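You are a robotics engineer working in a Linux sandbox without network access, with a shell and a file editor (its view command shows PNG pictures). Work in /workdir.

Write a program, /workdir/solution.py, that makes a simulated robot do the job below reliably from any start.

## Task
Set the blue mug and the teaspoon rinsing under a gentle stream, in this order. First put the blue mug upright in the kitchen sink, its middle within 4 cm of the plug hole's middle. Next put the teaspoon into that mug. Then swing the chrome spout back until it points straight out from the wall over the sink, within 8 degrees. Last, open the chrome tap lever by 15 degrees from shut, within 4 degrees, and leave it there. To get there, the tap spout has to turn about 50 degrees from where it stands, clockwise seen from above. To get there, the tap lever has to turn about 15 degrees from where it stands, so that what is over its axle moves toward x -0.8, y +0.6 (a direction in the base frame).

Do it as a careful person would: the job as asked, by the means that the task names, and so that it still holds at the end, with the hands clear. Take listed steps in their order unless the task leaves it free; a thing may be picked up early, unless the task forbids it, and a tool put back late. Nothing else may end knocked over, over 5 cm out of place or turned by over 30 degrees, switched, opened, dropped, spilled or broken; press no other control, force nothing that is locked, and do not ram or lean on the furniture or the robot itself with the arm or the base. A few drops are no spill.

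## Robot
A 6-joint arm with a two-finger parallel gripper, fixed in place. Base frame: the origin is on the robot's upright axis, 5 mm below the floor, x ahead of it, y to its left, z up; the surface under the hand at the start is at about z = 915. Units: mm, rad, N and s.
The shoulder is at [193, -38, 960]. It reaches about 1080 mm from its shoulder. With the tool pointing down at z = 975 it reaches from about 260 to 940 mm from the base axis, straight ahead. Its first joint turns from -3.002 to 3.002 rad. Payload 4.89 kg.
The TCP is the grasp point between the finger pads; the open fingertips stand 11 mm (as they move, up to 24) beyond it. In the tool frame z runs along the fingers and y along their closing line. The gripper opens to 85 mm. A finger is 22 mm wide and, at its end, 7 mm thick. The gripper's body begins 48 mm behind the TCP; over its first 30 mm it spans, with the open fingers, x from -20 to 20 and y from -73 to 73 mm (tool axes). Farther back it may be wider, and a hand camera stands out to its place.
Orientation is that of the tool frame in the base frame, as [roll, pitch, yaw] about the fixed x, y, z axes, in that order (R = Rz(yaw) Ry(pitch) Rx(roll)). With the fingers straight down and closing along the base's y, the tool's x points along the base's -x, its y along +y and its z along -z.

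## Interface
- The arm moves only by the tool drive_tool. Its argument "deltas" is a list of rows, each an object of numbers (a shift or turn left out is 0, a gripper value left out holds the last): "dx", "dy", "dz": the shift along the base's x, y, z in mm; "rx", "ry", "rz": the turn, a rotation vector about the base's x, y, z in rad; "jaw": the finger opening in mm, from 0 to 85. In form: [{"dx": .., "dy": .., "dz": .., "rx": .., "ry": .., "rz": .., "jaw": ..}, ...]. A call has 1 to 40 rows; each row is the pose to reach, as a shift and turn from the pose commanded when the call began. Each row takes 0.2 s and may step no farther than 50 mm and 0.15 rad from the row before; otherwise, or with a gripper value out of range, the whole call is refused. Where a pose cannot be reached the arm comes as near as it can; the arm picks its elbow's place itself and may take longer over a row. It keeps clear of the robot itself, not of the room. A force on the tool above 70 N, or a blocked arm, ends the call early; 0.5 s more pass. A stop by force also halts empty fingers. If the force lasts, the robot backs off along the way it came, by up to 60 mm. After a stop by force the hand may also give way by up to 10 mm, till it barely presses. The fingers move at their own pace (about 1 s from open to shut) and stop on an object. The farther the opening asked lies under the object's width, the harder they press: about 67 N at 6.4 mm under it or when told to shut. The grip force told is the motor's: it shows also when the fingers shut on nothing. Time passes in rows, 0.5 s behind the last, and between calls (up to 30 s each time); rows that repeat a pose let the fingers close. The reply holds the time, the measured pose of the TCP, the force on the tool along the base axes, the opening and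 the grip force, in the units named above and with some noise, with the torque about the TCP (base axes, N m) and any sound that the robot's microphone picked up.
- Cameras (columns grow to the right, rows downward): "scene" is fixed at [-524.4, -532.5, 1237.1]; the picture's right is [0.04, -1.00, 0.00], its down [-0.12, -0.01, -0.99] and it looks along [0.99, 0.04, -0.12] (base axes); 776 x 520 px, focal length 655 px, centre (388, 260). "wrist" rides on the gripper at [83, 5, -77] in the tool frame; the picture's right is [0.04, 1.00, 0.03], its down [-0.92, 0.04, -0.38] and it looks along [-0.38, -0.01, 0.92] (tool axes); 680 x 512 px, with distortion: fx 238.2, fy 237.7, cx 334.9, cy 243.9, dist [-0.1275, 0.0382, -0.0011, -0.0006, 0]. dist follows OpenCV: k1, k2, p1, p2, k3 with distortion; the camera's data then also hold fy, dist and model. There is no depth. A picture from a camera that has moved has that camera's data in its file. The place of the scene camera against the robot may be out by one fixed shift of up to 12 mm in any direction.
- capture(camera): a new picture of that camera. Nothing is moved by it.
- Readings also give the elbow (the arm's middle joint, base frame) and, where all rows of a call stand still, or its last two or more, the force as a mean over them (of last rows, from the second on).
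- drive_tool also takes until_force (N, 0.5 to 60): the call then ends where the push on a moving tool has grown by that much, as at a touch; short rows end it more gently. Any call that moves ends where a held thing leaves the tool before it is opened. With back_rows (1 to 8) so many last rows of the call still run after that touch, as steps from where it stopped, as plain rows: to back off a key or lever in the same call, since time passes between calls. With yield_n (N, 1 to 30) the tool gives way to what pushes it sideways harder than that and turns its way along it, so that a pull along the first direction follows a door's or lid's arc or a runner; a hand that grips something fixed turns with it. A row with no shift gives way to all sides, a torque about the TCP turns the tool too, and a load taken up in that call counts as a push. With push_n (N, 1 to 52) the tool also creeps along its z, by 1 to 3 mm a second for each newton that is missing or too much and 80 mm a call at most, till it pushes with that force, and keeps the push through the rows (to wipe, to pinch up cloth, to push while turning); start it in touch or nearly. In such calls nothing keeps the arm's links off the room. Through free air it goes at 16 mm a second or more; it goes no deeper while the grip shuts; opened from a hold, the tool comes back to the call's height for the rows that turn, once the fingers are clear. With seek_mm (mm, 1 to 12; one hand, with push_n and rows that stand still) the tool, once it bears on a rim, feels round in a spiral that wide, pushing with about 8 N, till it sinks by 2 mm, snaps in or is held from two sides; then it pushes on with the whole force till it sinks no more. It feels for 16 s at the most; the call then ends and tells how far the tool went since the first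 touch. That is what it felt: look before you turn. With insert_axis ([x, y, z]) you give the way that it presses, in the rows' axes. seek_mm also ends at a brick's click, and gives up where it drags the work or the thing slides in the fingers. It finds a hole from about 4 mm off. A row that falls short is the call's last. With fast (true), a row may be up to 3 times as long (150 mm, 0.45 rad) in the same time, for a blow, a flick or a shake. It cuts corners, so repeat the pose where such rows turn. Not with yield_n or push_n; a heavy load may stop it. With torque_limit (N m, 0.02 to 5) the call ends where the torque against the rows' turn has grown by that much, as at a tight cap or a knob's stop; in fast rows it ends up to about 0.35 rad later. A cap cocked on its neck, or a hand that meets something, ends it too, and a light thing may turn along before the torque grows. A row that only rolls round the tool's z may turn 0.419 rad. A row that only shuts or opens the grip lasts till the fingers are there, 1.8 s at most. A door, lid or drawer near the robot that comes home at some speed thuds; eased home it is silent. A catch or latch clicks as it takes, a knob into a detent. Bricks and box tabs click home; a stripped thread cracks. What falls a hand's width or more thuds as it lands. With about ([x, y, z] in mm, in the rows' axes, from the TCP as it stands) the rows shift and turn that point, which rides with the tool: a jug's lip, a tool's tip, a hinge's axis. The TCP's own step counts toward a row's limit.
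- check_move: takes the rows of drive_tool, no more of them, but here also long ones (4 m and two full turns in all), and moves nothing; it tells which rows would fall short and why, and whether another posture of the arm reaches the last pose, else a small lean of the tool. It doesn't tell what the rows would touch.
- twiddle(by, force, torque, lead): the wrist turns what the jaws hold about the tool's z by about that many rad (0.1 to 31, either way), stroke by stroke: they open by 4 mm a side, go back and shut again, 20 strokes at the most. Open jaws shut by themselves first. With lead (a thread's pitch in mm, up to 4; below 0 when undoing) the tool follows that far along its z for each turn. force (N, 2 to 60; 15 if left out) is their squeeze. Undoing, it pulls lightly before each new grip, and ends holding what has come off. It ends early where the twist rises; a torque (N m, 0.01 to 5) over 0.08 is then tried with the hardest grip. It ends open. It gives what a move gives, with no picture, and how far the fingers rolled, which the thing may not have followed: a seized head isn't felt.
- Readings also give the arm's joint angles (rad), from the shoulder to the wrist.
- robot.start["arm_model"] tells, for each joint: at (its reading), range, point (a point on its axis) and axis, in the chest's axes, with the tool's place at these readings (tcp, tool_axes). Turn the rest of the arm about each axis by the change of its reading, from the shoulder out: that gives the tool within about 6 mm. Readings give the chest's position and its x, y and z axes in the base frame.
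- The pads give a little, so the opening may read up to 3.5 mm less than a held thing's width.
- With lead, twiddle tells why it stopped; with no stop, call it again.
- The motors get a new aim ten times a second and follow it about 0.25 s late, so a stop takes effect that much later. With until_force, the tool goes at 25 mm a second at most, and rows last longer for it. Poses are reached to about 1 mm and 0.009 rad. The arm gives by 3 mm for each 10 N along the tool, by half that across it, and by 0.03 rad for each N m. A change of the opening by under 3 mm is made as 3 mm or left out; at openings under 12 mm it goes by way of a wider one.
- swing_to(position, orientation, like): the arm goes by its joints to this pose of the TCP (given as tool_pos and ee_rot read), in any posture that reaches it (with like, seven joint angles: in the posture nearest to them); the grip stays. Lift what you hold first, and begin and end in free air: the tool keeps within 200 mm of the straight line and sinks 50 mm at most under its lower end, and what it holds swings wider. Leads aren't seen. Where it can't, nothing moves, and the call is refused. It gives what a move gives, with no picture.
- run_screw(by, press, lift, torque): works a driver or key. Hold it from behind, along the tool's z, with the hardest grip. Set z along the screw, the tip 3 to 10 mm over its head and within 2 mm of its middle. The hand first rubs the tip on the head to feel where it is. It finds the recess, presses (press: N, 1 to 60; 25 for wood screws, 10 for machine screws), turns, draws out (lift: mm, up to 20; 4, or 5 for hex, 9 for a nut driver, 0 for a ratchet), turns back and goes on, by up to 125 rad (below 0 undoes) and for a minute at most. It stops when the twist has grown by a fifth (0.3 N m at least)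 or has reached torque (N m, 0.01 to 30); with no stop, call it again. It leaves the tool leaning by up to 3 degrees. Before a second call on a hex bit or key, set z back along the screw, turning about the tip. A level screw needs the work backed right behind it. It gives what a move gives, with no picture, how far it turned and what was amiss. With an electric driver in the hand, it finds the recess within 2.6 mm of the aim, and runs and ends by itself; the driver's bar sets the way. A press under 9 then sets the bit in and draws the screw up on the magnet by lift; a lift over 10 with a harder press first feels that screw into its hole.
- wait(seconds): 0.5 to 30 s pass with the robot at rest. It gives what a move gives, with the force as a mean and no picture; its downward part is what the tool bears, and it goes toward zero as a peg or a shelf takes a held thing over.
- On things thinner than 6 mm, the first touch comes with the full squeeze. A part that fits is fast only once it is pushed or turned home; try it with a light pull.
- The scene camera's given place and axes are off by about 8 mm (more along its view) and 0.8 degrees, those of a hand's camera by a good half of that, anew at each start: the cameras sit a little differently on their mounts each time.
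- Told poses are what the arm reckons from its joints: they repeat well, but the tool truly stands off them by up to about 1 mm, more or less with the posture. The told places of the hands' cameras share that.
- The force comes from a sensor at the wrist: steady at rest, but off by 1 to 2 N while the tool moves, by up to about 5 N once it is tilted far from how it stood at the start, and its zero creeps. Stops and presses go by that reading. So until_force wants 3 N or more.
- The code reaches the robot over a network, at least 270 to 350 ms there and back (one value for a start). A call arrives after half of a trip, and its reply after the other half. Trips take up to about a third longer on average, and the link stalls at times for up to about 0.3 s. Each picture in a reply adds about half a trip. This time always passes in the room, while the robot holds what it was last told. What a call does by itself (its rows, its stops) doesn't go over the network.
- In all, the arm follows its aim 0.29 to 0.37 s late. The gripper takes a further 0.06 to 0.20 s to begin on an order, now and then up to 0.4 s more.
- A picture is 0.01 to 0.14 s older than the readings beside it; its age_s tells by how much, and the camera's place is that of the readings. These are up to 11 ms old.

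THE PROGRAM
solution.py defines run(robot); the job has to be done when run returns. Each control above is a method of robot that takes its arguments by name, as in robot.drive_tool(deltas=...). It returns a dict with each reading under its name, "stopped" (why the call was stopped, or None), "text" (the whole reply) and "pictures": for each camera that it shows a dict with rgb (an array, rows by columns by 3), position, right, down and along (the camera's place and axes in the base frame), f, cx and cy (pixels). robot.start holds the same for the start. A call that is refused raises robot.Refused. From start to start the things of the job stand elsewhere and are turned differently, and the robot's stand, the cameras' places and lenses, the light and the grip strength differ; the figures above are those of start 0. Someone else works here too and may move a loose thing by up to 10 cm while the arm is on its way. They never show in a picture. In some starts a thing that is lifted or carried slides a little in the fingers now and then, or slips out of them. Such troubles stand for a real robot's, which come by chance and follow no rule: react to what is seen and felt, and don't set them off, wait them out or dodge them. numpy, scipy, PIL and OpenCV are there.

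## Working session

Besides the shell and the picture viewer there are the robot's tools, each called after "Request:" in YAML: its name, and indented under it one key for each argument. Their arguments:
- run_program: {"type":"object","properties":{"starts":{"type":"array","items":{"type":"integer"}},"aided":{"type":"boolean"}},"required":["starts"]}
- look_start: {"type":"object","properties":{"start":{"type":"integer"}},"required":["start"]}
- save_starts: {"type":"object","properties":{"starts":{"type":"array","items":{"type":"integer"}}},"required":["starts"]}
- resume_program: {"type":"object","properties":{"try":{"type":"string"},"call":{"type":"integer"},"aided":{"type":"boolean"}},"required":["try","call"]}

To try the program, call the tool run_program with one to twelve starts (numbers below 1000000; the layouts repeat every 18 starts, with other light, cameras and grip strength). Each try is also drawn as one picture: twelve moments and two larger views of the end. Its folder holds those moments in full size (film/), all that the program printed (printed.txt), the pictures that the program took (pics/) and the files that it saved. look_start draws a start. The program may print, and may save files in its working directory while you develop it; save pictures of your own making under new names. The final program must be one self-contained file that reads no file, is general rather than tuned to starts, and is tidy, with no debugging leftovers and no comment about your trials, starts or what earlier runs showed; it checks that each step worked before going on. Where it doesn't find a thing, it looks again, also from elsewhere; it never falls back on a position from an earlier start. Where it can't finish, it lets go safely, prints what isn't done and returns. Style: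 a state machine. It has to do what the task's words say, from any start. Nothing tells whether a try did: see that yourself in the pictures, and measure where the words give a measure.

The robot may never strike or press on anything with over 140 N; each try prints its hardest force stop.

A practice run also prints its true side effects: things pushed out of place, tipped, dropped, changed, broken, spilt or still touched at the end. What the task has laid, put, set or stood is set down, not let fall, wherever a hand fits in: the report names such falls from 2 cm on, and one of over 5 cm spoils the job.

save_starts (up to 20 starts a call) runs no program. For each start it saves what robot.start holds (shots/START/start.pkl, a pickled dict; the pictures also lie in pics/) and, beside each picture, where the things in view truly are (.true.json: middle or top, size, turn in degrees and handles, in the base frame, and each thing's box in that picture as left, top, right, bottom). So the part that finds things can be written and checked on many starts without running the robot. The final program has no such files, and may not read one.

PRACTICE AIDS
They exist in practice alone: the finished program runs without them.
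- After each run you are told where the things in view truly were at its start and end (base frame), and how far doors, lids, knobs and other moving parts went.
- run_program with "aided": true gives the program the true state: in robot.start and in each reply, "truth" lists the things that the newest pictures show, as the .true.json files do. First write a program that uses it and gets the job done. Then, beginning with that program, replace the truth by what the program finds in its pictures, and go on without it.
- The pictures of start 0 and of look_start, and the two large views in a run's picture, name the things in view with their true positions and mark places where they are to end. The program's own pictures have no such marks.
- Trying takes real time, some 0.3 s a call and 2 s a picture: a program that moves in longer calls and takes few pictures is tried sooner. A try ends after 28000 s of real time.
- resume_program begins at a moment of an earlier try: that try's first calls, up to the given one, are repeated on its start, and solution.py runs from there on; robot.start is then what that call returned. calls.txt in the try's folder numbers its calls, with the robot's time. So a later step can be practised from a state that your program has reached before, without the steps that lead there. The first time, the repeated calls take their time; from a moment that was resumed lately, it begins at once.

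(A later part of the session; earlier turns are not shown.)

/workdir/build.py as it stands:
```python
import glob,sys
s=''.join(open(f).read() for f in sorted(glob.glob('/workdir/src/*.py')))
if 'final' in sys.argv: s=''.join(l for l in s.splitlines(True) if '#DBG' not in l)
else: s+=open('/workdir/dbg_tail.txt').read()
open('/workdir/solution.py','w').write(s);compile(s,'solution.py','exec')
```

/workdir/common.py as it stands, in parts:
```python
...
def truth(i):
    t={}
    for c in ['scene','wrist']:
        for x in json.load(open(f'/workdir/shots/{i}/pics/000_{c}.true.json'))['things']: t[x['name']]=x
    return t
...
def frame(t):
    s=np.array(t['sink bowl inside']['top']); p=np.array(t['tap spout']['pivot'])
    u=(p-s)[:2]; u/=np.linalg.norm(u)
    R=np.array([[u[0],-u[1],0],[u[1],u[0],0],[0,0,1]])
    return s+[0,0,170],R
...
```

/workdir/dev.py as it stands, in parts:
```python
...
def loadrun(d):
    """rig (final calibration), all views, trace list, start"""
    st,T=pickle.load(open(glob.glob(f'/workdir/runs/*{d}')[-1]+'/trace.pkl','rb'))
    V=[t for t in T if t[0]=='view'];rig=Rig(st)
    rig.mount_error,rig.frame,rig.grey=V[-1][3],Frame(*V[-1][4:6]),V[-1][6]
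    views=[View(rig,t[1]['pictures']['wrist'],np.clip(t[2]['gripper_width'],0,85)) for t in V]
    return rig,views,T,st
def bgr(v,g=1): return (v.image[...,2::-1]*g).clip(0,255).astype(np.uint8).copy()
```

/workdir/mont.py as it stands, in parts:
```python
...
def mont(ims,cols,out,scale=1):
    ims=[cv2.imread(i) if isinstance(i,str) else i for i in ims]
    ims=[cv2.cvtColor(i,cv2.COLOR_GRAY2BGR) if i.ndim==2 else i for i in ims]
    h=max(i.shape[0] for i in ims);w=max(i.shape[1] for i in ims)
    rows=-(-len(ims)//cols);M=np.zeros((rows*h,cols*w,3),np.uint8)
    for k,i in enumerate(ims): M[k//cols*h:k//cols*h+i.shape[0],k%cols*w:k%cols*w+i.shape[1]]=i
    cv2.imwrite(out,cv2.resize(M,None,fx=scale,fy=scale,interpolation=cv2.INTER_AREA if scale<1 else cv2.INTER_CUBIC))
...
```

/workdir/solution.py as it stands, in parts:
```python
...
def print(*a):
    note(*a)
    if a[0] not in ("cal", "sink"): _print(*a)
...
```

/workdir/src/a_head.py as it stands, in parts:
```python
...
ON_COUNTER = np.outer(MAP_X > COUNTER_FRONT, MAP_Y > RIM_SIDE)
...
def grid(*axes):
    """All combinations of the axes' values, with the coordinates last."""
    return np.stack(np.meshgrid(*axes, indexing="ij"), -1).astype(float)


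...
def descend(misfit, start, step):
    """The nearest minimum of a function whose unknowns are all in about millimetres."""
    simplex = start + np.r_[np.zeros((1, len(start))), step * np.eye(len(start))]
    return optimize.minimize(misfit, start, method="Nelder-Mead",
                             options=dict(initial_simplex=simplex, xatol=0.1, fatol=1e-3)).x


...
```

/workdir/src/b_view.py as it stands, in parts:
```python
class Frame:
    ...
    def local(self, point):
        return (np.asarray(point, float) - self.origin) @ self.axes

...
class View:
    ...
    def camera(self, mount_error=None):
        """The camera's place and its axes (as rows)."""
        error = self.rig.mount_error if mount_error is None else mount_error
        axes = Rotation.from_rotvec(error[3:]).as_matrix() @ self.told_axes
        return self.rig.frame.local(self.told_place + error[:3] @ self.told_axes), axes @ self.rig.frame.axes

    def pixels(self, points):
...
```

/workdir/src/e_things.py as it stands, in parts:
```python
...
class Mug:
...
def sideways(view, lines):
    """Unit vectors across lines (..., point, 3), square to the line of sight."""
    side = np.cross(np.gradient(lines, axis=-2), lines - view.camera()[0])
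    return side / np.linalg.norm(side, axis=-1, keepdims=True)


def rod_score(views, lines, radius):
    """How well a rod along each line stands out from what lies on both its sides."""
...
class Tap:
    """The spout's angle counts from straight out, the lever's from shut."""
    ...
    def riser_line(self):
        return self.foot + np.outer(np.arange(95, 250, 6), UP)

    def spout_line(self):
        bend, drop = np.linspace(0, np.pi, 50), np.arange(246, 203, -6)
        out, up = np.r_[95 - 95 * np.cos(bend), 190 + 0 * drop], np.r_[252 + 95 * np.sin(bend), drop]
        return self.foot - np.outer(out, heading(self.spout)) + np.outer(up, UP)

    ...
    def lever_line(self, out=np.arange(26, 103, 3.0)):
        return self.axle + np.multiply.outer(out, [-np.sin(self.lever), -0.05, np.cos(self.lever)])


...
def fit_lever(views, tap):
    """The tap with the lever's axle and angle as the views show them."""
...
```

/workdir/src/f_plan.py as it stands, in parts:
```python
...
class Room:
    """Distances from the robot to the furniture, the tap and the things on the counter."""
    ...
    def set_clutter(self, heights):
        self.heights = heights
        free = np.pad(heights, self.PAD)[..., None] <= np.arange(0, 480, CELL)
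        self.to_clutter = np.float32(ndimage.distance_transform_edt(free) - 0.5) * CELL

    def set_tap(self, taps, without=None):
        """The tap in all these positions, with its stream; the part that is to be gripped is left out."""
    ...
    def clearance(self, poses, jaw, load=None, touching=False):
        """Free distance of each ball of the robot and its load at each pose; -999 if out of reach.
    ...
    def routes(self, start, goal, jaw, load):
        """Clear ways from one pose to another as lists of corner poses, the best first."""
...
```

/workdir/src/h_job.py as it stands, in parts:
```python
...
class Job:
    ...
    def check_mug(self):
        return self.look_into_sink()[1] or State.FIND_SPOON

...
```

```bash
cd /workdir && cat > ed.py <<'E'
def sub(f,a,b):
    import glob
    f=glob.glob('/workdir/src/'+f+'*')[0]
    s=open(f).read(); assert s.count(a)==1,(f,a,s.count(a)); open(f,'w').write(s.replace(a,b))
E
python3 - <<'E'
from ed import sub
sub('h','''        self.room.set_clutter(np.maximum(self.room.heights, (Mug.height + 10) * ON_COUNTER))
''','')
sub('h','''    def check_mug(self):
''','''    def check_mug(self):
        # If the mug isn't in the sink, it may now stand anywhere on the counter.
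        self.room.set_clutter(np.maximum(self.room.heights, Mug.height * ON_COUNTER))
''')
sub('h','240, 0.42,','240, 0.5,')
sub('h','self.mug) < 0.25','self.mug) < 0.45')
E
python3 build.py
```

```text
(no output)
```

Request:
run_program:
  starts: [0,8,4,10,3,12]
  aided: true

```text
start 0: the program ran to its end; ended at 376 s after 201 calls; force stops 0; side effects: none; picture: runs/008_start0/film.png
truly, at the start (base frame, mm): mug middle [688.0, -16.0, 962.0], turned 26.0 degrees; sink bowl inside top [336.0, -547.0, 745.0], turned -131.0 degrees; teaspoon middle [472.0, -181.0, 922.0], turned 24.0 degrees; tap spout middle [438.0, -713.0, 1187.0], turned to 50.0 degrees (shut 0.0, open 60.0); tap lever middle [476.0, -745.0, 987.0], turned to 0.0 degrees (shut 0.0, open 40.0); cereal bowl middle [-144.0, -757.0, 949.0], turned -157.0 degrees
truly, at the end (base frame, mm): mug middle [377.0, -573.0, 792.0], turned -15.0 degrees; sink bowl inside top [336.0, -547.0, 745.0], turned -131.0 degrees; teaspoon middle [351.0, -569.0, 809.0], turned 15.0 degrees; tap spout middle [455.0, -649.0, 1187.0], turned to 0.2 degrees (shut 0.0, open 60.0); tap lever middle [472.0, -742.0, 986.0], turned to 16.1 degrees (shut 0.0, open 40.0)
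truly, parts that move: tap spout turns from 0 (shut) to 60 (open) degrees: 50 at the start, 0.2 to 50.3 on the way, 0.2 at the end; tap lever turns from 0 (shut) to 40 (open) degrees: 0 at the start, 0 to 16.1 on the way, 16.1 at the end; kettle lid turns from 0 (shut) to 82 (open) degrees: -0 at the start, -0 to -0 on the way, -0 at the end; kettle switch turns from 0 (shut) to 14 (open) degrees: 0 at the start, 0 to 0 on the way, 0 at the end; toaster browning dial turns from 0 (shut) to 250 (open) degrees: 100 at the start, 100 to 100 on the way, 100 at the end; toaster cancel button slides from 0 (shut) to 2 (open) mm: -0 at the start, -0 to -0 on the way, -0 at the end; toaster lever slides from 0 (shut) to 76 (open) mm: -0 at the start, -0 to -0 on the way, -0 at the end
check_lever: there is no clear way to a place to look from
Done.

start 8: the program ran to its end; ended at 261 s after 172 calls; force stops 0; side effects: none; picture: runs/008_start8/film.png
truly, at the start (base frame, mm): mug middle [702.0, -135.0, 954.0], turned -40.0 degrees; sink bowl inside top [381.0, -581.0, 736.0], turned -128.0 degrees; teaspoon middle [477.0, -143.0, 913.0], turned -125.0 degrees; tap spout middle [489.0, -743.0, 1179.0], turned to 50.0 degrees (shut 0.0, open 60.0); tap lever middle [528.0, -774.0, 978.0], turned to 0.0 degrees (shut 0.0, open 40.0)
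truly, at the end (base frame, mm): mug middle [421.0, -610.0, 784.0], turned -39.0 degrees; sink bowl inside top [381.0, -581.0, 736.0], turned -128.0 degrees; teaspoon middle [420.0, -583.0, 807.0], turned -131.0 degrees; tap spout middle [489.0, -743.0, 1179.0], turned to 50.0 degrees (shut 0.0, open 60.0); tap lever middle [528.0, -774.0, 978.0], turned to 0.0 degrees (shut 0.0, open 40.0)
truly, parts that move: tap spout turns from 0 (shut) to 60 (open) degrees: 50 at the start, 50 to 50 on the way, 50 at the end; tap lever turns from 0 (shut) to 40 (open) degrees: 0 at the start, 0 to 0 on the way, 0 at the end; kettle lid turns from 0 (shut) to 82 (open) degrees: -0 at the start, -0 to -0 on the way, -0 at the end; kettle switch turns from 0 (shut) to 14 (open) degrees: 0 at the start, 0 to 0 on the way, 0 at the end; toaster browning dial turns from 0 (shut) to 250 (open) degrees: 100 at the start, 100 to 100 on the way, 100 at the end; toaster lever slides from 0 (shut) to 76 (open) mm: -0 at the start, -0 to -0 on the way, -0 at the end; toaster cancel button slides from 0 (shut) to 2 (open) mm: -0 at the start, -0 to -0 on the way, -0 at the end
check_spout: the spout isn't in sight
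swing_spout: there is no clear way to the spout
check_spout: the spout isn't in sight
Not done: the spout straight out; the lever open.

start 4: the program ran to its end; ended at 542 s after 306 calls; force stops 0; side effects: none; picture: runs/008_start4/film.png
truly, at the start (base frame, mm): mug middle [585.0, 184.0, 967.0], turned -96.0 degrees; sink bowl inside top [588.0, -286.0, 749.0], turned -96.0 degrees; teaspoon middle [722.0, 84.0, 926.0], turned 7.0 degrees; tap spout middle [765.0, -366.0, 1191.0], turned to 50.0 degrees (shut 0.0, open 60.0); tap lever middle [815.0, -372.0, 991.0], turned to 0.0 degrees (shut 0.0, open 40.0); energy drink can middle [423.0, 86.0, 980.0], turned 101.0 degrees
truly, at the end (base frame, mm): mug middle [617.0, -309.0, 797.0], turned -96.0 degrees; sink bowl inside top [588.0, -286.0, 749.0], turned -96.0 degrees; teaspoon middle [610.0, -291.0, 814.0], turned 5.0 degrees; tap spout middle [744.0, -305.0, 1191.0], turned to 0.8 degrees (shut 0.0, open 60.0); tap lever middle [811.0, -371.0, 990.0], turned to 13.9 degrees (shut 0.0, open 40.0); energy drink can middle [424.0, 86.0, 980.0], turned 102.0 degrees
truly, parts that move: tap spout turns from 0 (shut) to 60 (open) degrees: 50 at the start, 0.8 to 50 on the way, 0.8 at the end; tap lever turns from 0 (shut) to 40 (open) degrees: 0 at the start, 0 to 13.9 on the way, 13.9 at the end; kettle lid turns from 0 (shut) to 82 (open) degrees: -0 at the start, -0 to -0 on the way, -0 at the end; kettle switch turns from 0 (shut) to 14 (open) degrees: 0 at the start, 0 to 0 on the way, 0 at the end; toaster browning dial turns from 0 (shut) to 250 (open) degrees: 100 at the start, 100 to 100 on the way, 100 at the end; toaster lever slides from 0 (shut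) to 76 (open) mm: -0 at the start, -0 to -0 on the way, -0 at the end; toaster cancel button slides from 0 (shut) to 2 (open) mm: -0 at the start, -0 to -0 on the way, -0 at the end
pick_mug: stopped in row 4: the force on the tool changed by as much as was asked; the commanded pose now lies on the row's line, as far along as the tool got
pick_spoon: stopped in row 5: the held thing left the tool; the commanded pose is now the measured one
pick_spoon: the fingers shut to 0.0 mm
check_lever: there is no clear way to a place to look from
Not done: the lever open.

start 10: the program ran to its end; ended at 398 s after 209 calls; force stops 0; side effects: none; picture: runs/008_start10/film.png
truly, at the start (base frame, mm): mug middle [641.0, 333.0, 963.0], turned -3.0 degrees; sink bowl inside top [721.0, -198.0, 745.0], turned -85.0 degrees; teaspoon middle [689.0, 135.0, 923.0], turned -69.0 degrees; tap spout middle [910.0, -241.0, 1188.0], turned to 50.0 degrees (shut 0.0, open 60.0); tap lever middle [960.0, -236.0, 987.0], turned to 0.0 degrees (shut 0.0, open 40.0)
truly, at the end (base frame, mm): mug middle [768.0, -197.0, 793.0], turned -3.0 degrees; sink bowl inside top [721.0, -198.0, 745.0], turned -85.0 degrees; teaspoon middle [749.0, -187.0, 810.0], turned -84.0 degrees; tap spout middle [877.0, -185.0, 1188.0], turned to 0.6 degrees (shut 0.0, open 60.0); tap lever middle [955.0, -237.0, 987.0], turned to 14.2 degrees (shut 0.0, open 40.0); toilet roll middle [501.0, 150.0, 964.0], turned -110.0 degrees
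truly, parts that move: tap spout turns from 0 (shut) to 60 (open) degrees: 50 at the start, 0.6 to 50.3 on the way, 0.6 at the end; tap lever turns from 0 (shut) to 40 (open) degrees: 0 at the start, 0 to 14.2 on the way, 14.2 at the end; kettle lid turns from 0 (shut) to 82 (open) degrees: -0 at the start, -0 to -0 on the way, -0 at the end; kettle switch turns from 0 (shut) to 14 (open) degrees: 0 at the start, 0 to 0 on the way, 0 at the end; toaster lever slides from 0 (shut) to 76 (open) mm: -0 at the start, -0 to -0 on the way, -0 at the end; toaster browning dial turns from 0 (shut) to 250 (open) degrees: 100 at the start, 100 to 100 on the way, 100 at the end; toaster cancel button slides from 0 (shut) to 2 (open) mm: -0 at the start, -0 to -0 on the way, -0 at the end
check_lever: there is no clear way to a place to look from
Not done: the lever open.

start 3: the program ran to its end; ended at 436 s after 313 calls; force stops 0; side effects: none; picture: runs/008_start3/film.png
truly, at the start (base frame, mm): mug middle [374.0, 411.0, 957.0], turned 132.0 degrees; sink bowl inside top [708.0, 243.0, 740.0], turned -50.0 degrees; teaspoon middle [513.0, 527.0, 917.0], turned 143.0 degrees; tap spout middle [888.0, 315.0, 1182.0], turned to 50.0 degrees (shut 0.0, open 60.0); tap lever middle [927.0, 347.0, 982.0], turned to 0.0 degrees (shut 0.0, open 40.0); lid middle [353.0, 682.0, 1158.0], turned 95.0 degrees; mug middle [217.0, 528.0, 957.0], turned 0.0 degrees; fabric softener middle [353.0, 682.0, 1041.0], turned 95.0 degrees
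truly, at the end (base frame, mm): mug middle [719.0, 276.0, 787.0], turned 133.0 degrees; sink bowl inside top [708.0, 243.0, 740.0], turned -50.0 degrees; teaspoon middle [747.0, 267.0, 808.0], turned 165.0 degrees; tap spout middle [888.0, 315.0, 1182.0], turned to 50.0 degrees (shut 0.0, open 60.0); tap lever middle [927.0, 347.0, 982.0], turned to 0.0 degrees (shut 0.0, open 40.0)
truly, parts that move: tap spout turns from 0 (shut) to 60 (open) degrees: 50 at the start, 50 to 50 on the way, 50 at the end; tap lever turns from 0 (shut) to 40 (open) degrees: 0 at the start, 0 to 0 on the way, 0 at the end; kettle switch turns from 0 (shut) to 14 (open) degrees: 0 at the start, 0 to 0 on the way, 0 at the end; kettle lid turns from 0 (shut) to 82 (open) degrees: -0 at the start, -0 to -0 on the way, -0 at the end; toaster browning dial turns from 0 (shut) to 250 (open) degrees: 100 at the start, 100 to 100 on the way, 100 at the end; toaster lever slides from 0 (shut) to 76 (open) mm: -0 at the start, -0 to -0 on the way, -0 at the end; toaster cancel button slides from 0 (shut) to 2 (open) mm: -0 at the start, -0 to -0 on the way, -0 at the end
pick_mug: the mug is no longer there
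place_spoon: the teaspoon met something on its way into the mug
pick_spoon: the fingers shut to 0.0 mm
pick_spoon: the teaspoon is no longer there
Not done: the teaspoon into the mug; the spout straight out; the lever open.

start 12: the program ran to its end; ended at 285 s after 186 calls; force stops 0; side effects: none; picture: runs/008_start12/film.png
truly, at the start (base frame, mm): mug middle [658.0, 256.0, 962.0], turned 10.0 degrees; sink bowl inside top [679.0, -223.0, 745.0], turned -92.0 degrees; teaspoon middle [447.0, 201.0, 922.0], turned -177.0 degrees; tap spout middle [862.0, -290.0, 1187.0], turned to 50.0 degrees (shut 0.0, open 60.0); tap lever middle [912.0, -291.0, 987.0], turned to 0.0 degrees (shut 0.0, open 40.0)
truly, at the end (base frame, mm): mug middle [729.0, -221.0, 792.0], turned 10.0 degrees; sink bowl inside top [679.0, -223.0, 745.0], turned -92.0 degrees; teaspoon middle [719.0, -223.0, 809.0], turned -166.0 degrees; tap spout middle [862.0, -290.0, 1187.0], turned to 50.0 degrees (shut 0.0, open 60.0); tap lever middle [912.0, -291.0, 987.0], turned to 0.0 degrees (shut 0.0, open 40.0); energy drink can middle [748.0, 123.0, 976.0], turned 158.0 degrees
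truly, parts that move: tap spout turns from 0 (shut) to 60 (open) degrees: 50 at the start, 50 to 50 on the way, 50 at the end; tap lever turns from 0 (shut) to 40 (open) degrees: 0 at the start, 0 to 0 on the way, 0 at the end; kettle switch turns from 0 (shut) to 14 (open) degrees: -0 at the start, -0 to 0.2 on the way, -0 at the end; kettle lid turns from 0 (shut) to 82 (open) degrees: -0 at the start, -0 to -0 on the way, -0 at the end; toaster browning dial turns from 0 (shut) to 250 (open) degrees: 100 at the start, 100 to 100 on the way, 100 at the end; toaster lever slides from 0 (shut) to 76 (open) mm: -0 at the start, -0 to -0 on the way, -0 at the end
pick_spoon: the teaspoon is no longer there
swing_spout: there is no clear way to the spout
swing_spout: there is no clear way to the spout
swing_spout: there is no clear way to the spout
Not done: the spout straight out; the lever open.
```

```bash
cd /workdir; for s in 0 8 12 10; do echo == $s; sed -n '/STATE CHECK_SPOON/,$p' runs/008_start$s/notes.txt | grep -v "mv t" | cut -c1-130 | head -42; done
```

```text
== 0
STATE CHECK_SPOON
choose 971 1260 181.169 129.758 [ 3.83 29.17 77.64  0.19 -0.46  0.92]
  view 40 [ 3.84 28.57 78.59  0.19 -0.46  0.92]
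choose 1079 1260 181.346 39.532 [ 59.03 129.51  24.4   -0.47  -0.18   0.89]
  view 41 [ 59.15 130.35  24.39  -0.46  -0.18   0.9 ]
Mug(foot=[  31.04   -0.41 -170.  ] radius=37.68 height=90.95 handle=0.49 score=0.4)
leaning 0.791
STATE CHECK_SPOUT
choose 758 1260 242.904 106.502 [ 42.28 156.02 353.33  -0.68  -0.93   0.94]
  view 42 [ 42.24 155.38 352.59  -0.68  -0.92   0.93]
choose 652 1260 237.134 142.564 [-59.6    4.94 353.33   0.19  -1.13   1.74]
  view 43 [-59.99   4.95 353.09   0.19  -1.14   1.74]
Tap(foot=[235.08  -0.77   0.  ] axle=[235.  -59.5  52.5] spout=0.88 lever=0.0 score=0.38) 50.23
STATE SWING_SPOUT
choose 7 42 56.562 29.697 [  6.06  21.76 271.55  -0.48  -0.83  -0.52]
STATE CHECK_SPOUT
choose 680 1260 241.46 87.091 [ 76.67 174.54 353.33  -0.82  -0.8    0.77]
  view 44 [ 76.71 174.2  353.49  -0.83  -0.8    0.77]
choose 736 1260 234.371 102.34 [-48.92  42.52 353.33   0.    -1.15   1.57]
  view 45 [-48.77  42.82 353.29   0.    -1.16   1.57]
Tap(foot=[233.6   -1.14   0.  ] axle=[235.  -59.5  52.5] spout=-0.0 lever=0.0 score=0.2) -0.177
STATE CHECK_LEVER
choose 635 1260 185.23 33.593 [167.44 130.31 135.98  -0.95  -0.55   1.57]
  view 46 [166.9  130.82 136.39  -0.95  -0.55   1.57]
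choose 787 1260 204.476 57.346 [135.05 111.55 164.53  -0.71  -0.84   1.4 ]
  view 47 [135.55 110.98 165.09  -0.71  -0.85   1.4 ]
choose 511 1260 204.3 36.542 [ 109.7  -107.84  271.17    0.38   -1.03    0.35]
  view 48 [ 109.85 -107.9   270.59    0.39   -1.03    0.36]
Tap(foot=[233.6   -1.14   0.  ] axle=[232.26 -59.92  52.5 ] spout=-0.0 lever=-0.01 score=0.68) -0.509
STATE TURN_LEVER
choose 22 42 21.647 21.219 [155.85 -84.24 148.04   0.45  -1.22   0.46]
STATE CHECK_LEVER
choose 559 1260 154.257 38.234 [234.91  97.19 238.14  -1.02  -0.42  -0.13]
check_lever: there is no clear way to a place to look from
  view 49 [155.9  -84.   147.19   0.45  -1.23   0.46]
STATE CHECK_LEVER
choose 635 1260 187.767 31.714 [214.62 119.75 201.92  -0.95  -0.56   0.53]
  view 50 [165.84 129.9  136.39  -0.95  -0.56   1.58]
choose 779 1260 203.889 55.668 [133.43 110.69 164.53  -0.7   -0.85   1.41]
  view 51 [134.12 110.81 164.89  -0.7   -0.85   1.41]
choose 498 1260 203.72 38.061 [ 110.16 -108.93  271.17    0.39   -1.03    0.36]
  view 52 [ 110.03 -109.33  270.49    0.39   -1.02    0.37]
== 8
STATE CHECK_SPOON
choose 989 1260 176.49 78.554 [-37.91  47.4   55.12   0.19  -0.46   1.45]
  view 40 [-37.99  47.57  55.32   0.19  -0.46   1.44]
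choose 1088 1260 177.375 33.882 [ 13.63 140.54   4.41  -0.47  -0.18   1.42]
  view 41 [ 14.01 140.96   4.62  -0.47  -0.18   1.42]
Mug(foot=[  30.39    0.9  -170.  ] radius=37.6 height=88.64 handle=0.0 score=0.38)
leaning 0.66
STATE CHECK_SPOUT
choose 781 1260 261.536 116.32 [ 40.38 152.38 343.13  -0.68  -0.93   0.94]
  view 42 [ 40.63 151.5  343.32  -0.67  -0.93   0.95]
choose 667 1260 261.536 152.406 [-58.31   1.05 343.13   0.19  -1.13   1.74]
  view 43 [-58.46   0.67 342.02   0.19  -1.14   1.74]
Tap(foot=[233.32  -1.14   0.  ] axle=[235.  -59.5  52.5] spout=0.26 lever=0.0 score=0.14) 14.779
check_spout: the spout isn't in sight
  view 44 [-58.46   0.67 342.02   0.19  -1.14   1.74]
STATE CHECK_SPOUT
choose 721 1260 261.536 97.519 [ 74.19 171.26 343.13  -0.82  -0.8    0.77]
  view 45 [ 73.73 172.04 343.72  -0.82  -0.8    0.77]
choose 754 1260 259.992 151.177 [-48.3   38.46 343.13   0.    -1.15   1.57]
  view 46 [-48.69  38.05 343.22  -0.    -1.16   1.57]
Tap(foot=[233.14  -1.36   0.  ] axle=[235.  -59.5  52.5] spout=1.13 lever=0.0 score=0.18) 64.87
STATE SWING_SPOUT
choose 0 42 -5.539
swing_spout: there is no clear way to the spout
  view 47 [-48.69  38.05 343.22  -0.    -1.16   1.57]
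STATE CHECK_SPOUT
choose 784 1260 261.536 118.224 [ 38.11 150.83 343.13  -0.67  -0.94   0.95]
  view 48 [ 38.28 150.92 342.72  -0.67  -0.93   0.95]
choose 659 1260 261.536 152.468 [-58.78  -1.66 343.13   0.21  -1.13   1.75]
  view 49 [-58.61  -1.88 343.42   0.2   -1.13   1.75]
Tap(foot=[233.64  -1.22   0.  ] axle=[235.  -59.5  52.5] spout=1.26 lever=0.0 score=0.13) 72.424
check_spout: the spout isn't in sight
  view 50 [-58.61  -1.88 343.42   0.2   -1.13   1.75]
Not done: the spout straight out; the lever open.
== 12
STATE CHECK_SPOON
choose 974 1260 177.082 122.687 [26.31 -0.88 79.14  0.19 -0.46  0.4 ]
  view 44 [26.58 -0.77 79.37  0.19 -0.46  0.39]
choose 1069 1260 177.29 55.516 [ 79.17 101.49  39.24  -0.47  -0.18   0.37]
  view 45 [ 78.64 101.23  39.97  -0.47  -0.18   0.37]
Mug(foot=[  33.48    2.88 -170.  ] radius=40.29 height=93.83 handle=0.14 score=0.4)
leaning 0.516
STATE CHECK_SPOUT
choose 776 1260 257.02 111.769 [ 42.67 155.73 347.06  -0.68  -0.93   0.94]
  view 46 [ 42.7  155.74 347.27  -0.67  -0.93   0.94]
choose 681 1260 257.02 148.654 [-59.12   5.02 347.06   0.19  -1.13   1.74]
  view 47 [-58.78   4.68 346.67   0.19  -1.14   1.74]
Tap(foot=[234.39   2.13   0.  ] axle=[235.  -59.5  52.5] spout=1.18 lever=0.0 score=0.26) 67.507
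STATE SWING_SPOUT
choose 0 42 -17.179
swing_spout: there is no clear way to the spout
  view 48 [-58.78   4.68 346.67   0.19  -1.14   1.74]
STATE CHECK_SPOUT
choose 693 1260 257.02 93.27 [ 77.01 174.19 347.06  -0.82  -0.8    0.77]
  view 49 [ 77.12 174.82 346.37  -0.82  -0.8    0.77]
choose 761 1260 257.02 147.277 [-48.44  42.52 347.06   0.    -1.15   1.57]
  view 50 [-48.67  42.38 347.87   0.    -1.15   1.57]
Tap(foot=[234.7    0.17   0.  ] axle=[235.  -59.5  52.5] spout=1.12 lever=0.0 score=0.3) 64.096
STATE SWING_SPOUT
choose 0 42 -6.315
swing_spout: there is no clear way to the spout
  view 51 [-48.67  42.38 347.87   0.    -1.15   1.57]
STATE CHECK_SPOUT
choose 779 1260 257.02 113.692 [ 40.36 154.21 347.06  -0.67  -0.94   0.95]
  view 52 [ 40.45 154.35 346.87  -0.67  -0.93   0.95]
choose 683 1260 257.02 148.727 [-59.64   2.31 347.06   0.21  -1.13   1.75]
  view 53 [-59.78   2.04 347.07   0.21  -1.13   1.75]
Tap(foot=[233.47   0.13   0.  ] axle=[235.  -59.5  52.5] spout=1.06 lever=0.0 score=0.18) 60.856
STATE SWING_SPOUT
choose 0 42 -3.314
swing_spout: there is no clear way to the spout
  view 54 [-59.78   2.04 347.07   0.21  -1.13   1.75]
Not done: the spout straight out; the lever open.
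== 10
STATE CHECK_SPOON
choose 968 1260 182.421 50.214 [ -45.78 -110.11   18.94    0.19   -0.46   -1.69]
  view 40 [ -45.66 -110.02   18.65    0.2    -0.46   -1.69]
choose 1062 1260 182.421 118.886 [-13.67  -3.2   73.48  -0.47  -0.18  -1.72]
  view 41 [-13.2   -3.6   74.05  -0.47  -0.18  -1.72]
Mug(foot=[  30.2    0.2 -170. ] radius=38.03 height=93.48 handle=6.14 score=0.46)
leaning 0.78
STATE CHECK_SPOUT
choose 790 1260 256.315 110.72 [ 43.77 155.67 347.66  -0.68  -0.93   0.94]
  view 42 [ 42.95 156.21 347.55  -0.68  -0.93   0.93]
choose 660 1260 256.315 147.933 [-58.31   5.77 347.66   0.19  -1.13   1.74]
  view 43 [-57.79   5.13 347.05   0.19  -1.13   1.74]
Tap(foot=[234.77   0.1    0.  ] axle=[235.  -59.5  52.5] spout=0.88 lever=0.0 score=0.37) 50.357
STATE SWING_SPOUT
choose 6 42 44.434 36.181 [  9.52  35.34 263.24  -0.8   -0.8   -0.79]
STATE CHECK_SPOUT
choose 722 1260 255.81 92.56 [ 78.08 173.94 347.66  -0.82  -0.8    0.77]
  view 44 [ 78.18 173.92 347.65  -0.82  -0.8    0.77]
choose 733 1260 254.724 99.275 [-47.51  43.12 347.66   0.    -1.15   1.57]
  view 45 [-47.99  42.7  347.95  -0.01  -1.15   1.57]
Tap(foot=[234.98  -1.56   0.  ] axle=[235.  -59.5  52.5] spout=0.0 lever=0.0 score=0.2) 0.174
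STATE CHECK_LEVER
choose 588 1260 136.332 42.08 [165.22 126.79 131.84  -0.95  -0.55   1.57]
  view 46 [165.19 127.74 131.45  -0.95  -0.55   1.57]
choose 768 1260 167.932 60.387 [134.89 109.37 159.08  -0.71  -0.84   1.4 ]
  view 47 [134.88 108.88 159.25  -0.71  -0.85   1.4 ]
choose 504 1260 176.155 29.768 [ 111.37 -102.32  270.07    0.38   -1.03    0.35]
  view 48 [ 111.63 -102.69  270.75    0.38   -1.03    0.36]
Tap(foot=[234.98  -1.56   0.  ] axle=[233.82 -60.12  52.5 ] spout=0.0 lever=0.0 score=0.49) 0.051
STATE TURN_LEVER
choose 22 42 21.14 21.034 [160.77 -82.11 158.45   0.36  -1.06   0.44]
STATE CHECK_LEVER
choose 501 1260 151.741 35.044 [238.1   96.84 233.23  -1.02  -0.42  -0.13]
check_lever: there is no clear way to a place to look from
  view 49 [160.96 -82.23 158.15   0.36  -1.06   0.44]
STATE CHECK_LEVER
choose 577 1260 136.644 33.224 [215.71 119.08 196.19  -0.95  -0.56   0.53]
  view 50 [215.42 119.1  196.25  -0.95  -0.56   0.53]
choose 746 1260 164.045 58.824 [162.29  84.35 233.23  -0.7   -0.85   0.36]
  view 51 [162.58  84.2  233.95  -0.7   -0.85   0.37]
choose 487 1260 162.894 31.256 [ 111.78 -103.39  270.07    0.39   -1.03    0.36]
  view 52 [ 111.5  -104.08  269.65    0.4    -1.02    0.36]
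```

```bash
cd /workdir && grep -H "^Tap" runs/008*/notes.txt | awk '{print $1,$(NF-1),$NF}' | tr '\n' ' ' | sed 's/runs\/008_//g; s/\/notes.txt:Tap(foot=\[[0-9.]*//g'; cat > t_lev.py <<'E'
from dev import *
ims=[]
for run,ks in (('008_start8',(42,43)),('008_start12',(46,47))):
  rig,views,T,st=loadrun(run)
  for k in ks:
    v=views[k];tap=Tap(spout=np.radians(50))
    im=cv2.resize(bgr(v),None,fx=2,fy=2,interpolation=cv2.INTER_CUBIC)
    for line,r in ((tap.spout_line()[::2],11.5),(tap.riser_line()[::2],11.5)):
        side=sideways(v,line)
        for p in v.pixels(np.r_[line+r*side,line-r*side]):
            cv2.circle(im,(int((p[0]+.5)*2),int((p[1]+.5)*2)),1,(0,0,255),-1)
    ims.append(np.rot90(im[0:480,400:900],-1).copy())
mont(ims,4,'v/a.png',1)
E
python3 t_lev.py
```

```text
start0 score=0.44) 50.053 start0 score=0.38) 50.23 start0 score=0.2) -0.177 start0 score=0.68) -0.509 start0 score=0.73) 15.339 start10 score=0.41) 50.337 start10 score=0.37) 50.357 start10 score=0.2) 0.174 start10 score=0.49) 0.051 start10 score=0.61) 12.551 start12 score=0.29) 54.401 start12 score=0.26) 67.507 start12 score=0.3) 64.096 start12 score=0.18) 60.856 start3 score=0.44) 50.25 start4 score=0.45) 49.818 start4 score=0.42) 49.707 start4 score=0.26) 0.459 start4 score=0.68) -0.67 start4 score=0.74) 12.462 start8 score=0.25) 61.364 start8 score=0.14) 14.779 start8 score=0.18) 64.87 start8 score=0.13) 72.424 
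```

View /workdir/v/a.png

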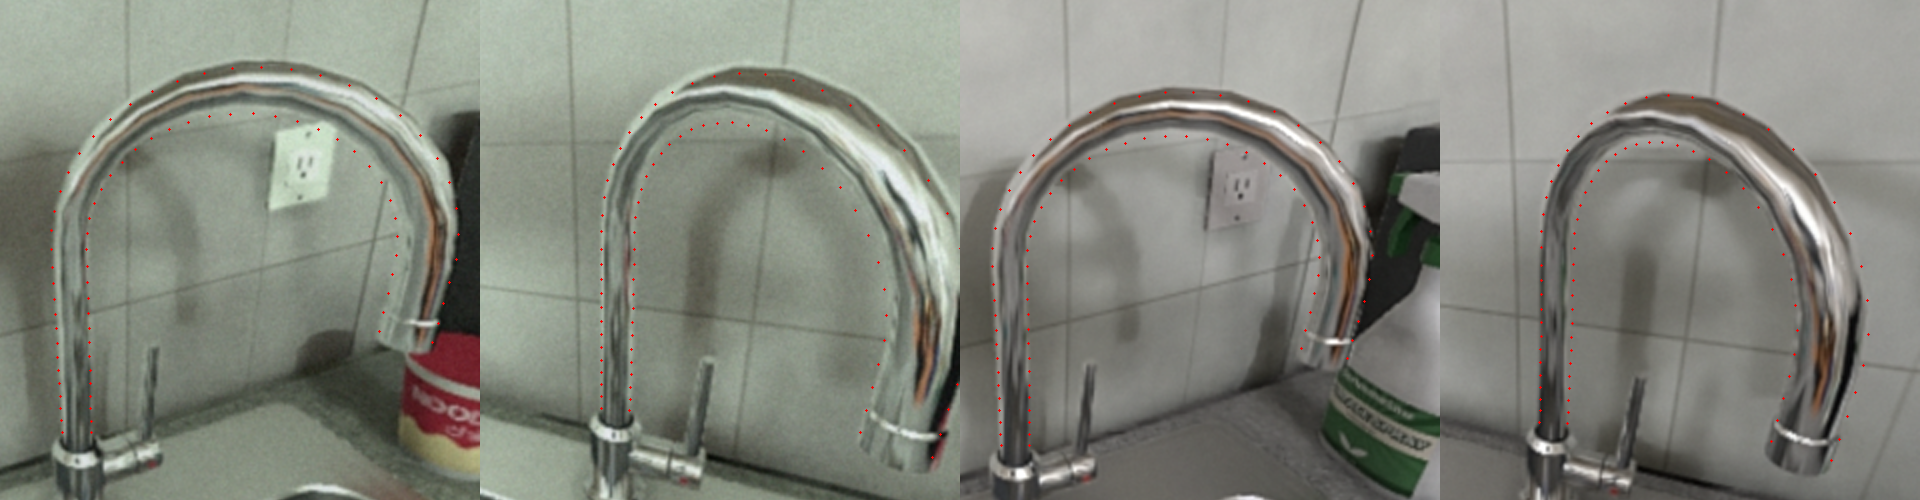

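```bash
cd /workdir && cat > t_lev.py <<'E'
from dev import *
import re
def tube_score(views,line,radius):
    offsets=np.linspace(-2,2,21)*radius
    weights=np.where(np.abs(offsets[1:]+offsets[:-1])<2*radius,.1,-.1)
    out=[]
    for view in views:
        shade,seen=view.shade(line+np.multiply.outer(offsets,sideways(view,line)))
        shade=ndimage.uniform_filter1d(shade,3,1)
        out.append(weights@np.tanh(np.abs(np.diff(shade,axis=0))/W)*seen.all(0))
    return np.mean(out)
def fit_spout(views, tap):
    def changed(by):
        return replace(tap, foot=Tap.foot + by[:3], spout=by[3] / 190)
    def misfit(by):
        t=changed(by)
        return 1e-3*by[:3]@by[:3]-tube_score(views, np.r_[t.riser_line(),t.spout_line()], 11.5)
    rough = min((np.r_[0,0,0, arc] for arc in np.arange(-300, 300, 3.)), key=misfit)
    best = descend(misfit, rough, 2.0)
    return replace(changed(best), score=-misfit(best))
for run in ['007_start7']+[f'008_start{i}' for i in (0,8,4,10,3,12)]:
    rig,views,T,st=loadrun(run);o,R=frame(truth(int(run.split('start')[1])))
    print(run,'frame err',rig.frame.local(o),round(np.degrees(np.arctan2(R[1,0],R[0,0])-rig.frame.yaw),2),rig.mount_error*[1,1,1,57,57,57])
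    L=open(f'runs/{run}/notes.txt').read().split('\n');vs=[]
    for l in L:
        if l.startswith('  view'): vs.append(int(l.split()[1]))
        if l.startswith('Tap') and views[vs[-1]].camera()[0][2]>340:
            for W in (.05,.1):
                r=fit_spout([views[k] for k in vs[-2:]],Tap());print('   ',vs[-2:],r.foot,round(np.degrees(r.spout),1),round(r.score,2),end='')
            print()
E
python3 t_lev.py
```

```text
007_start7 frame err [ 1.82  0.73 -1.38] 0.3 [ 1.64  0.6   3.27 -0.07 -0.01 -0.25]
    [15, 16] [234.43   0.31   0.28] 49.9 0.5    [15, 16] [234.45   0.26   0.35] 49.9 0.52
    [41, 42] [234.81   0.16  -0.02] 49.2 0.47    [41, 42] [234.91   0.27   0.15] 49.0 0.5
    [43, 44] [235.89   0.49   1.04] -0.9 0.47    [43, 44] [235.94   0.46   0.65] -0.8 0.47
008_start0 frame err [-0.2  -0.48 -0.01] 0.17 [-4.86  1.15 -2.67  0.24  0.11  0.06]
    [16, 17] [234.52   0.96   1.32] 49.4 0.54    [16, 17] [233.62   0.44   2.9 ] 49.1 0.57
    [42, 43] [235.09   1.63   2.2 ] 51.1 0.56    [42, 43] [234.88   1.57   2.4 ] 50.3 0.58
    [44, 45] [233.75   0.55   0.82] 0.3 0.4    [44, 45] [232.48   0.66   0.96] 0.2 0.41
008_start8 frame err [-1.26 -1.41  1.02] 0.02 [-2.59  2.64  9.55 -0.12  0.45 -0.32]
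    [16, 17] [232.35   2.53   2.97] 54.0 0.36    [16, 17] [233.32   1.84   1.47] 58.1 0.35
    [42, 43] [233.71   2.41   4.32] 52.7 0.35    [42, 43] [234.7    2.6    3.78] 52.2 0.38
    [45, 46] [235.1    0.26   0.5 ] 62.3 0.36    [45, 46] [235.25   0.21   0.08] 62.4 0.38
    [48, 49] [234.93   0.14   2.45] 49.6 0.35    [48, 49] [233.98   0.55   3.61] 48.7 0.39
008_start4 frame err [-0.18  0.14 -0.38] 0.24 [ 1.28  0.32 -5.15  0.16 -0.33  0.93]
    [16, 17] [234.24   0.41   1.41] 50.9 0.51    [16, 17] [232.42   0.23   2.6 ] 50.3 0.55
    [67, 68] [235.21   1.18   1.21] 50.9 0.55    [67, 68] [235.67  -0.89   1.  ] 49.9 0.56
    [69, 70] [235.22   0.28   1.18] 0.9 0.39    [69, 70] [235.17   0.33   1.05] 0.8 0.39
008_start10 frame err [ 0.93  0.55 -0.55] -0.01 [4.12 4.35 0.14 0.4  0.23 0.04]
    [16, 17] [232.45   0.27   2.46] 49.4 0.48    [16, 17] [233.1    0.53   2.47] 48.8 0.5
    [42, 43] [235.13   1.48   1.82] 48.9 0.49    [42, 43] [234.67   1.15   2.9 ] 49.0 0.51
    [44, 45] [234.1    0.03   0.12] 0.5 0.38    [44, 45] [233.63   0.34   1.58] 1.0 0.38
008_start3 frame err [0.46 0.06 0.36] 0.17 [-1.14 -3.19 -6.45 -0.11  0.12  0.16]
    [16, 17] [232.58  -0.2    1.08] 48.9 0.5    [16, 17] [232.8   -0.06   1.04] 49.1 0.55
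008_start12 frame err [-1.1   0.91  0.47] -0.07 [-2.49 -2.22 -1.3  -0.08 -0.03 -0.16]
    [16, 17] [234.26   0.48   2.93] 49.4 0.52    [16, 17] [234.15   0.43   1.98] 49.4 0.53
    [46, 47] [234.1    1.     2.18] 49.5 0.52    [46, 47] [235.43   1.05   2.29] 50.3 0.55
    [49, 50] [234.63  -0.73   2.94] 48.0 0.51    [49, 50] [234.01  -0.26   3.11] 48.2 0.54
    [52, 53] [234.95   0.84   2.38] 50.5 0.54    [52, 53] [234.47   0.9    2.47] 50.6 0.55
```

```bash
cd /workdir && cat > t_lev2.py <<'E'
from dev import *
ims=[]
for run,ks,a in (('008_start0',(50,51,52),16.1),('008_start10',(50,51,52),14.2),('008_start4',(75,76,77),13.9)):
    rig,views,T,st=loadrun(run)
    for sel in ((0,1,2),(0,2),(1,2)):
        r=fit_lever([views[ks[k]] for k in sel],Tap());r0=fit_lever([views[ks[k]-4] for k in sel],Tap());print(a,sel,r.axle,round(np.degrees(r.lever)-a,1),round(r.score,2),r0.axle,round(np.degrees(r0.lever),1))
    for k in ks:
        v=views[k];tap=Tap(lever=np.radians(a))
        c=v.pixels(np.array([[228,-55,105.]]))[0]
        S=4;h=50
        x0,y0=int(c[0]-h),int(c[1]-h)
        im=cv2.copyMakeBorder(bgr(v),100,100,100,100,0)[y0+100:y0+100+2*h,x0+100:x0+100+2*h]
        im=cv2.resize(im,None,fx=S,fy=S,interpolation=cv2.INTER_CUBIC)
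        line=tap.lever_line(np.arange(0,105,8.));side=sideways(v,line)
        for p in v.pixels(np.r_[line+5*side,line-5*side]):
            cv2.circle(im,(int((p[0]-x0+.5)*S),int((p[1]-y0+.5)*S)),1,(0,0,255),-1)
        ims.append(im)
mont(ims[:6],3,'v/a.png',1)
E
python3 t_lev2.py
```

```text
16.1 (0, 1, 2) [231.5  -60.13  52.5 ] -0.8 0.73 [232.26 -59.92  52.5 ] -0.5
16.1 (0, 2) [231.21 -59.99  52.5 ] -1.3 0.72 [232.16 -59.9   52.5 ] -0.6
16.1 (1, 2) [230.87 -60.05  52.5 ] -1.5 0.77 [232.44 -59.97  52.5 ] -0.5
14.2 (0, 1, 2) [231.3  -59.99  52.5 ] -1.6 0.61 [233.82 -60.12  52.5 ] 0.1
14.2 (0, 2) [231.22 -60.09  52.5 ] -1.8 0.62 [233.79 -60.17  52.5 ] 0.1
14.2 (1, 2) [231.1  -59.98  52.5 ] -2.2 0.66 [234.59 -59.99  52.5 ] 0.6
13.9 (0, 1, 2) [231.17 -60.53  52.5 ] -1.4 0.74 [232.05 -60.44  52.5 ] -0.7
13.9 (0, 2) [231.25 -60.33  52.5 ] -1.4 0.73 [231.84 -60.45  52.5 ] -0.8
13.9 (1, 2) [231.46 -60.55  52.5 ] -0.9 0.76 [233.42 -60.29  52.5 ] 0.2
```

View /workdir/v/a.png

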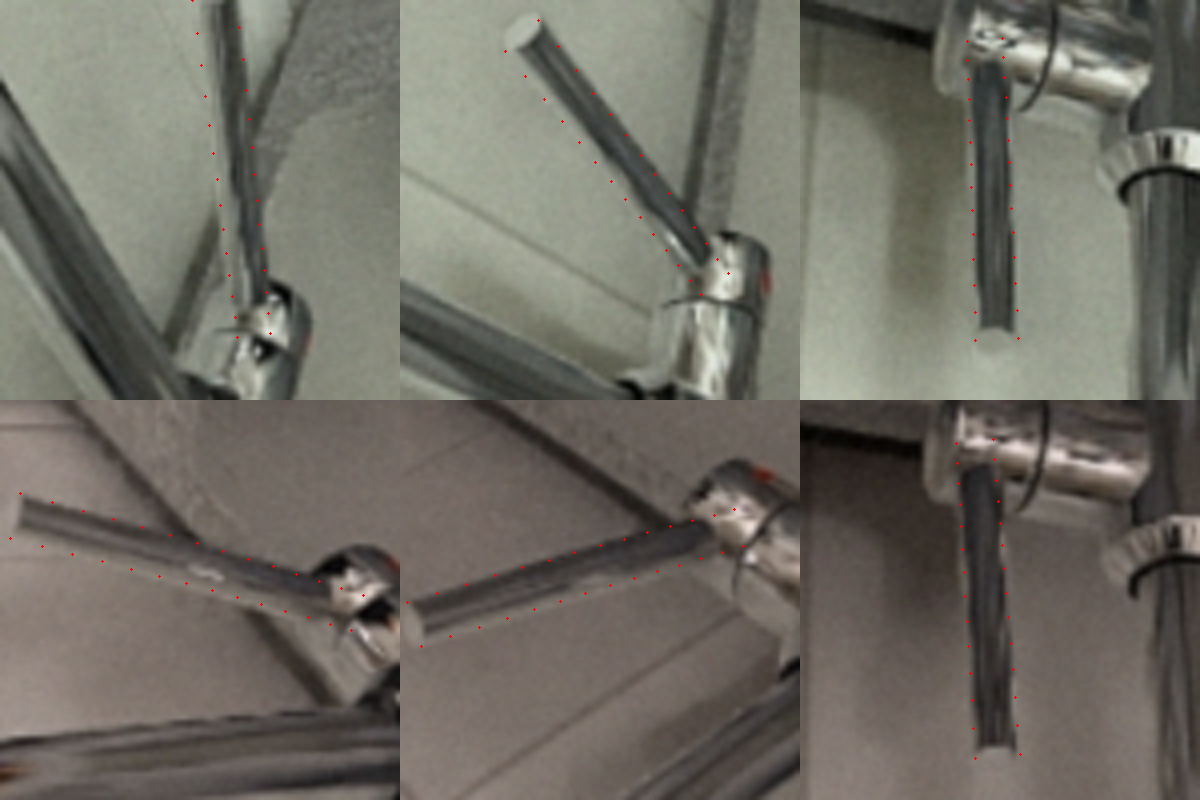

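```bash
cd /workdir && cat > t_lev2.py <<'E'
from dev import *
def fit_lever(views, tap):
    def changed(by):
        return replace(tap, axle=Tap.axle + np.r_[by[:2], 0], lever=by[2] / 60)
    def misfit(by):
        return PR*(by[0]**2+by[1]**2)-rod_score(views, changed(by).lever_line()[:-1]-[OFF,0,0], RAD)
    trials = grid(np.arange(-3, 4, 3), np.arange(-4, 5, 2), np.arange(-4, 47,2)).reshape(-1, 3)
    best = descend(misfit, min(trials,key=misfit), 1.0)
    return replace(changed(best), score=-misfit(best))
D=[(loadrun(run)[1],ks,a) for run,ks,a in (('008_start0',(50,51,52),16.1),('008_start10',(50,51,52),14.2),('008_start4',(75,76,77),13.9))]
for PR,OFF,RAD in ((0,2,5),(0,2,4),(.003,2,4),(.01,2,4),(.003,2,5),(.01,2,5),(.01,2.5,5)):
    print(PR,OFF,RAD,np.array([[np.degrees(fit_lever([views[k-d] for k in ks],Tap()).lever)-a*(d==0) for views,ks,a in D] for d in (4,0)]).ravel())
rig,views,T,st=loadrun('008_start10')
room=Room(rig);room.set_clutter(np.maximum([t for t in T if t[0]=='map'][-1][1],0));room.set_tap([Tap(lever=.26)])
a=np.array([160.96,-82.23,158.15,0.36,-1.06,0.44]);b=np.array([238.1,96.84,233.23,-1.02,-0.42,-0.13])
print(room.clearance(np.array([a,b]),85).min(1),room.clearance(np.array([a,b]),30).min(1))
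t=time.time();print(next(room.routes(a,b,85,None),None),time.time()-t)
E
python3 t_lev2.py
```

```text
0 2 5 [-0.51  0.05 -0.67 -1.72 -2.21 -1.45]
0 2 4 [-0.56 -2.77  0.34 -1.85 -2.33 -0.56]
0.003 2 4 [ 0.21  0.44 -0.33 -1.11 -1.29 -0.41]
0.01 2 4 [ 0.1  -0.28  0.27 -0.32 -0.69 -0.09]
0.003 2 5 [ 0.07 -0.1   0.46 -1.12 -1.32 -0.59]
0.01 2 5 [ 0.13 -0.41 -0.   -0.11 -0.79 -0.31]
0.01 2.5 5 [-0.42 -0.28 -0.38 -0.28 -1.16 -0.39]
[31.91 35.04] [18.53 35.04]
None 1.0915656089782715
```

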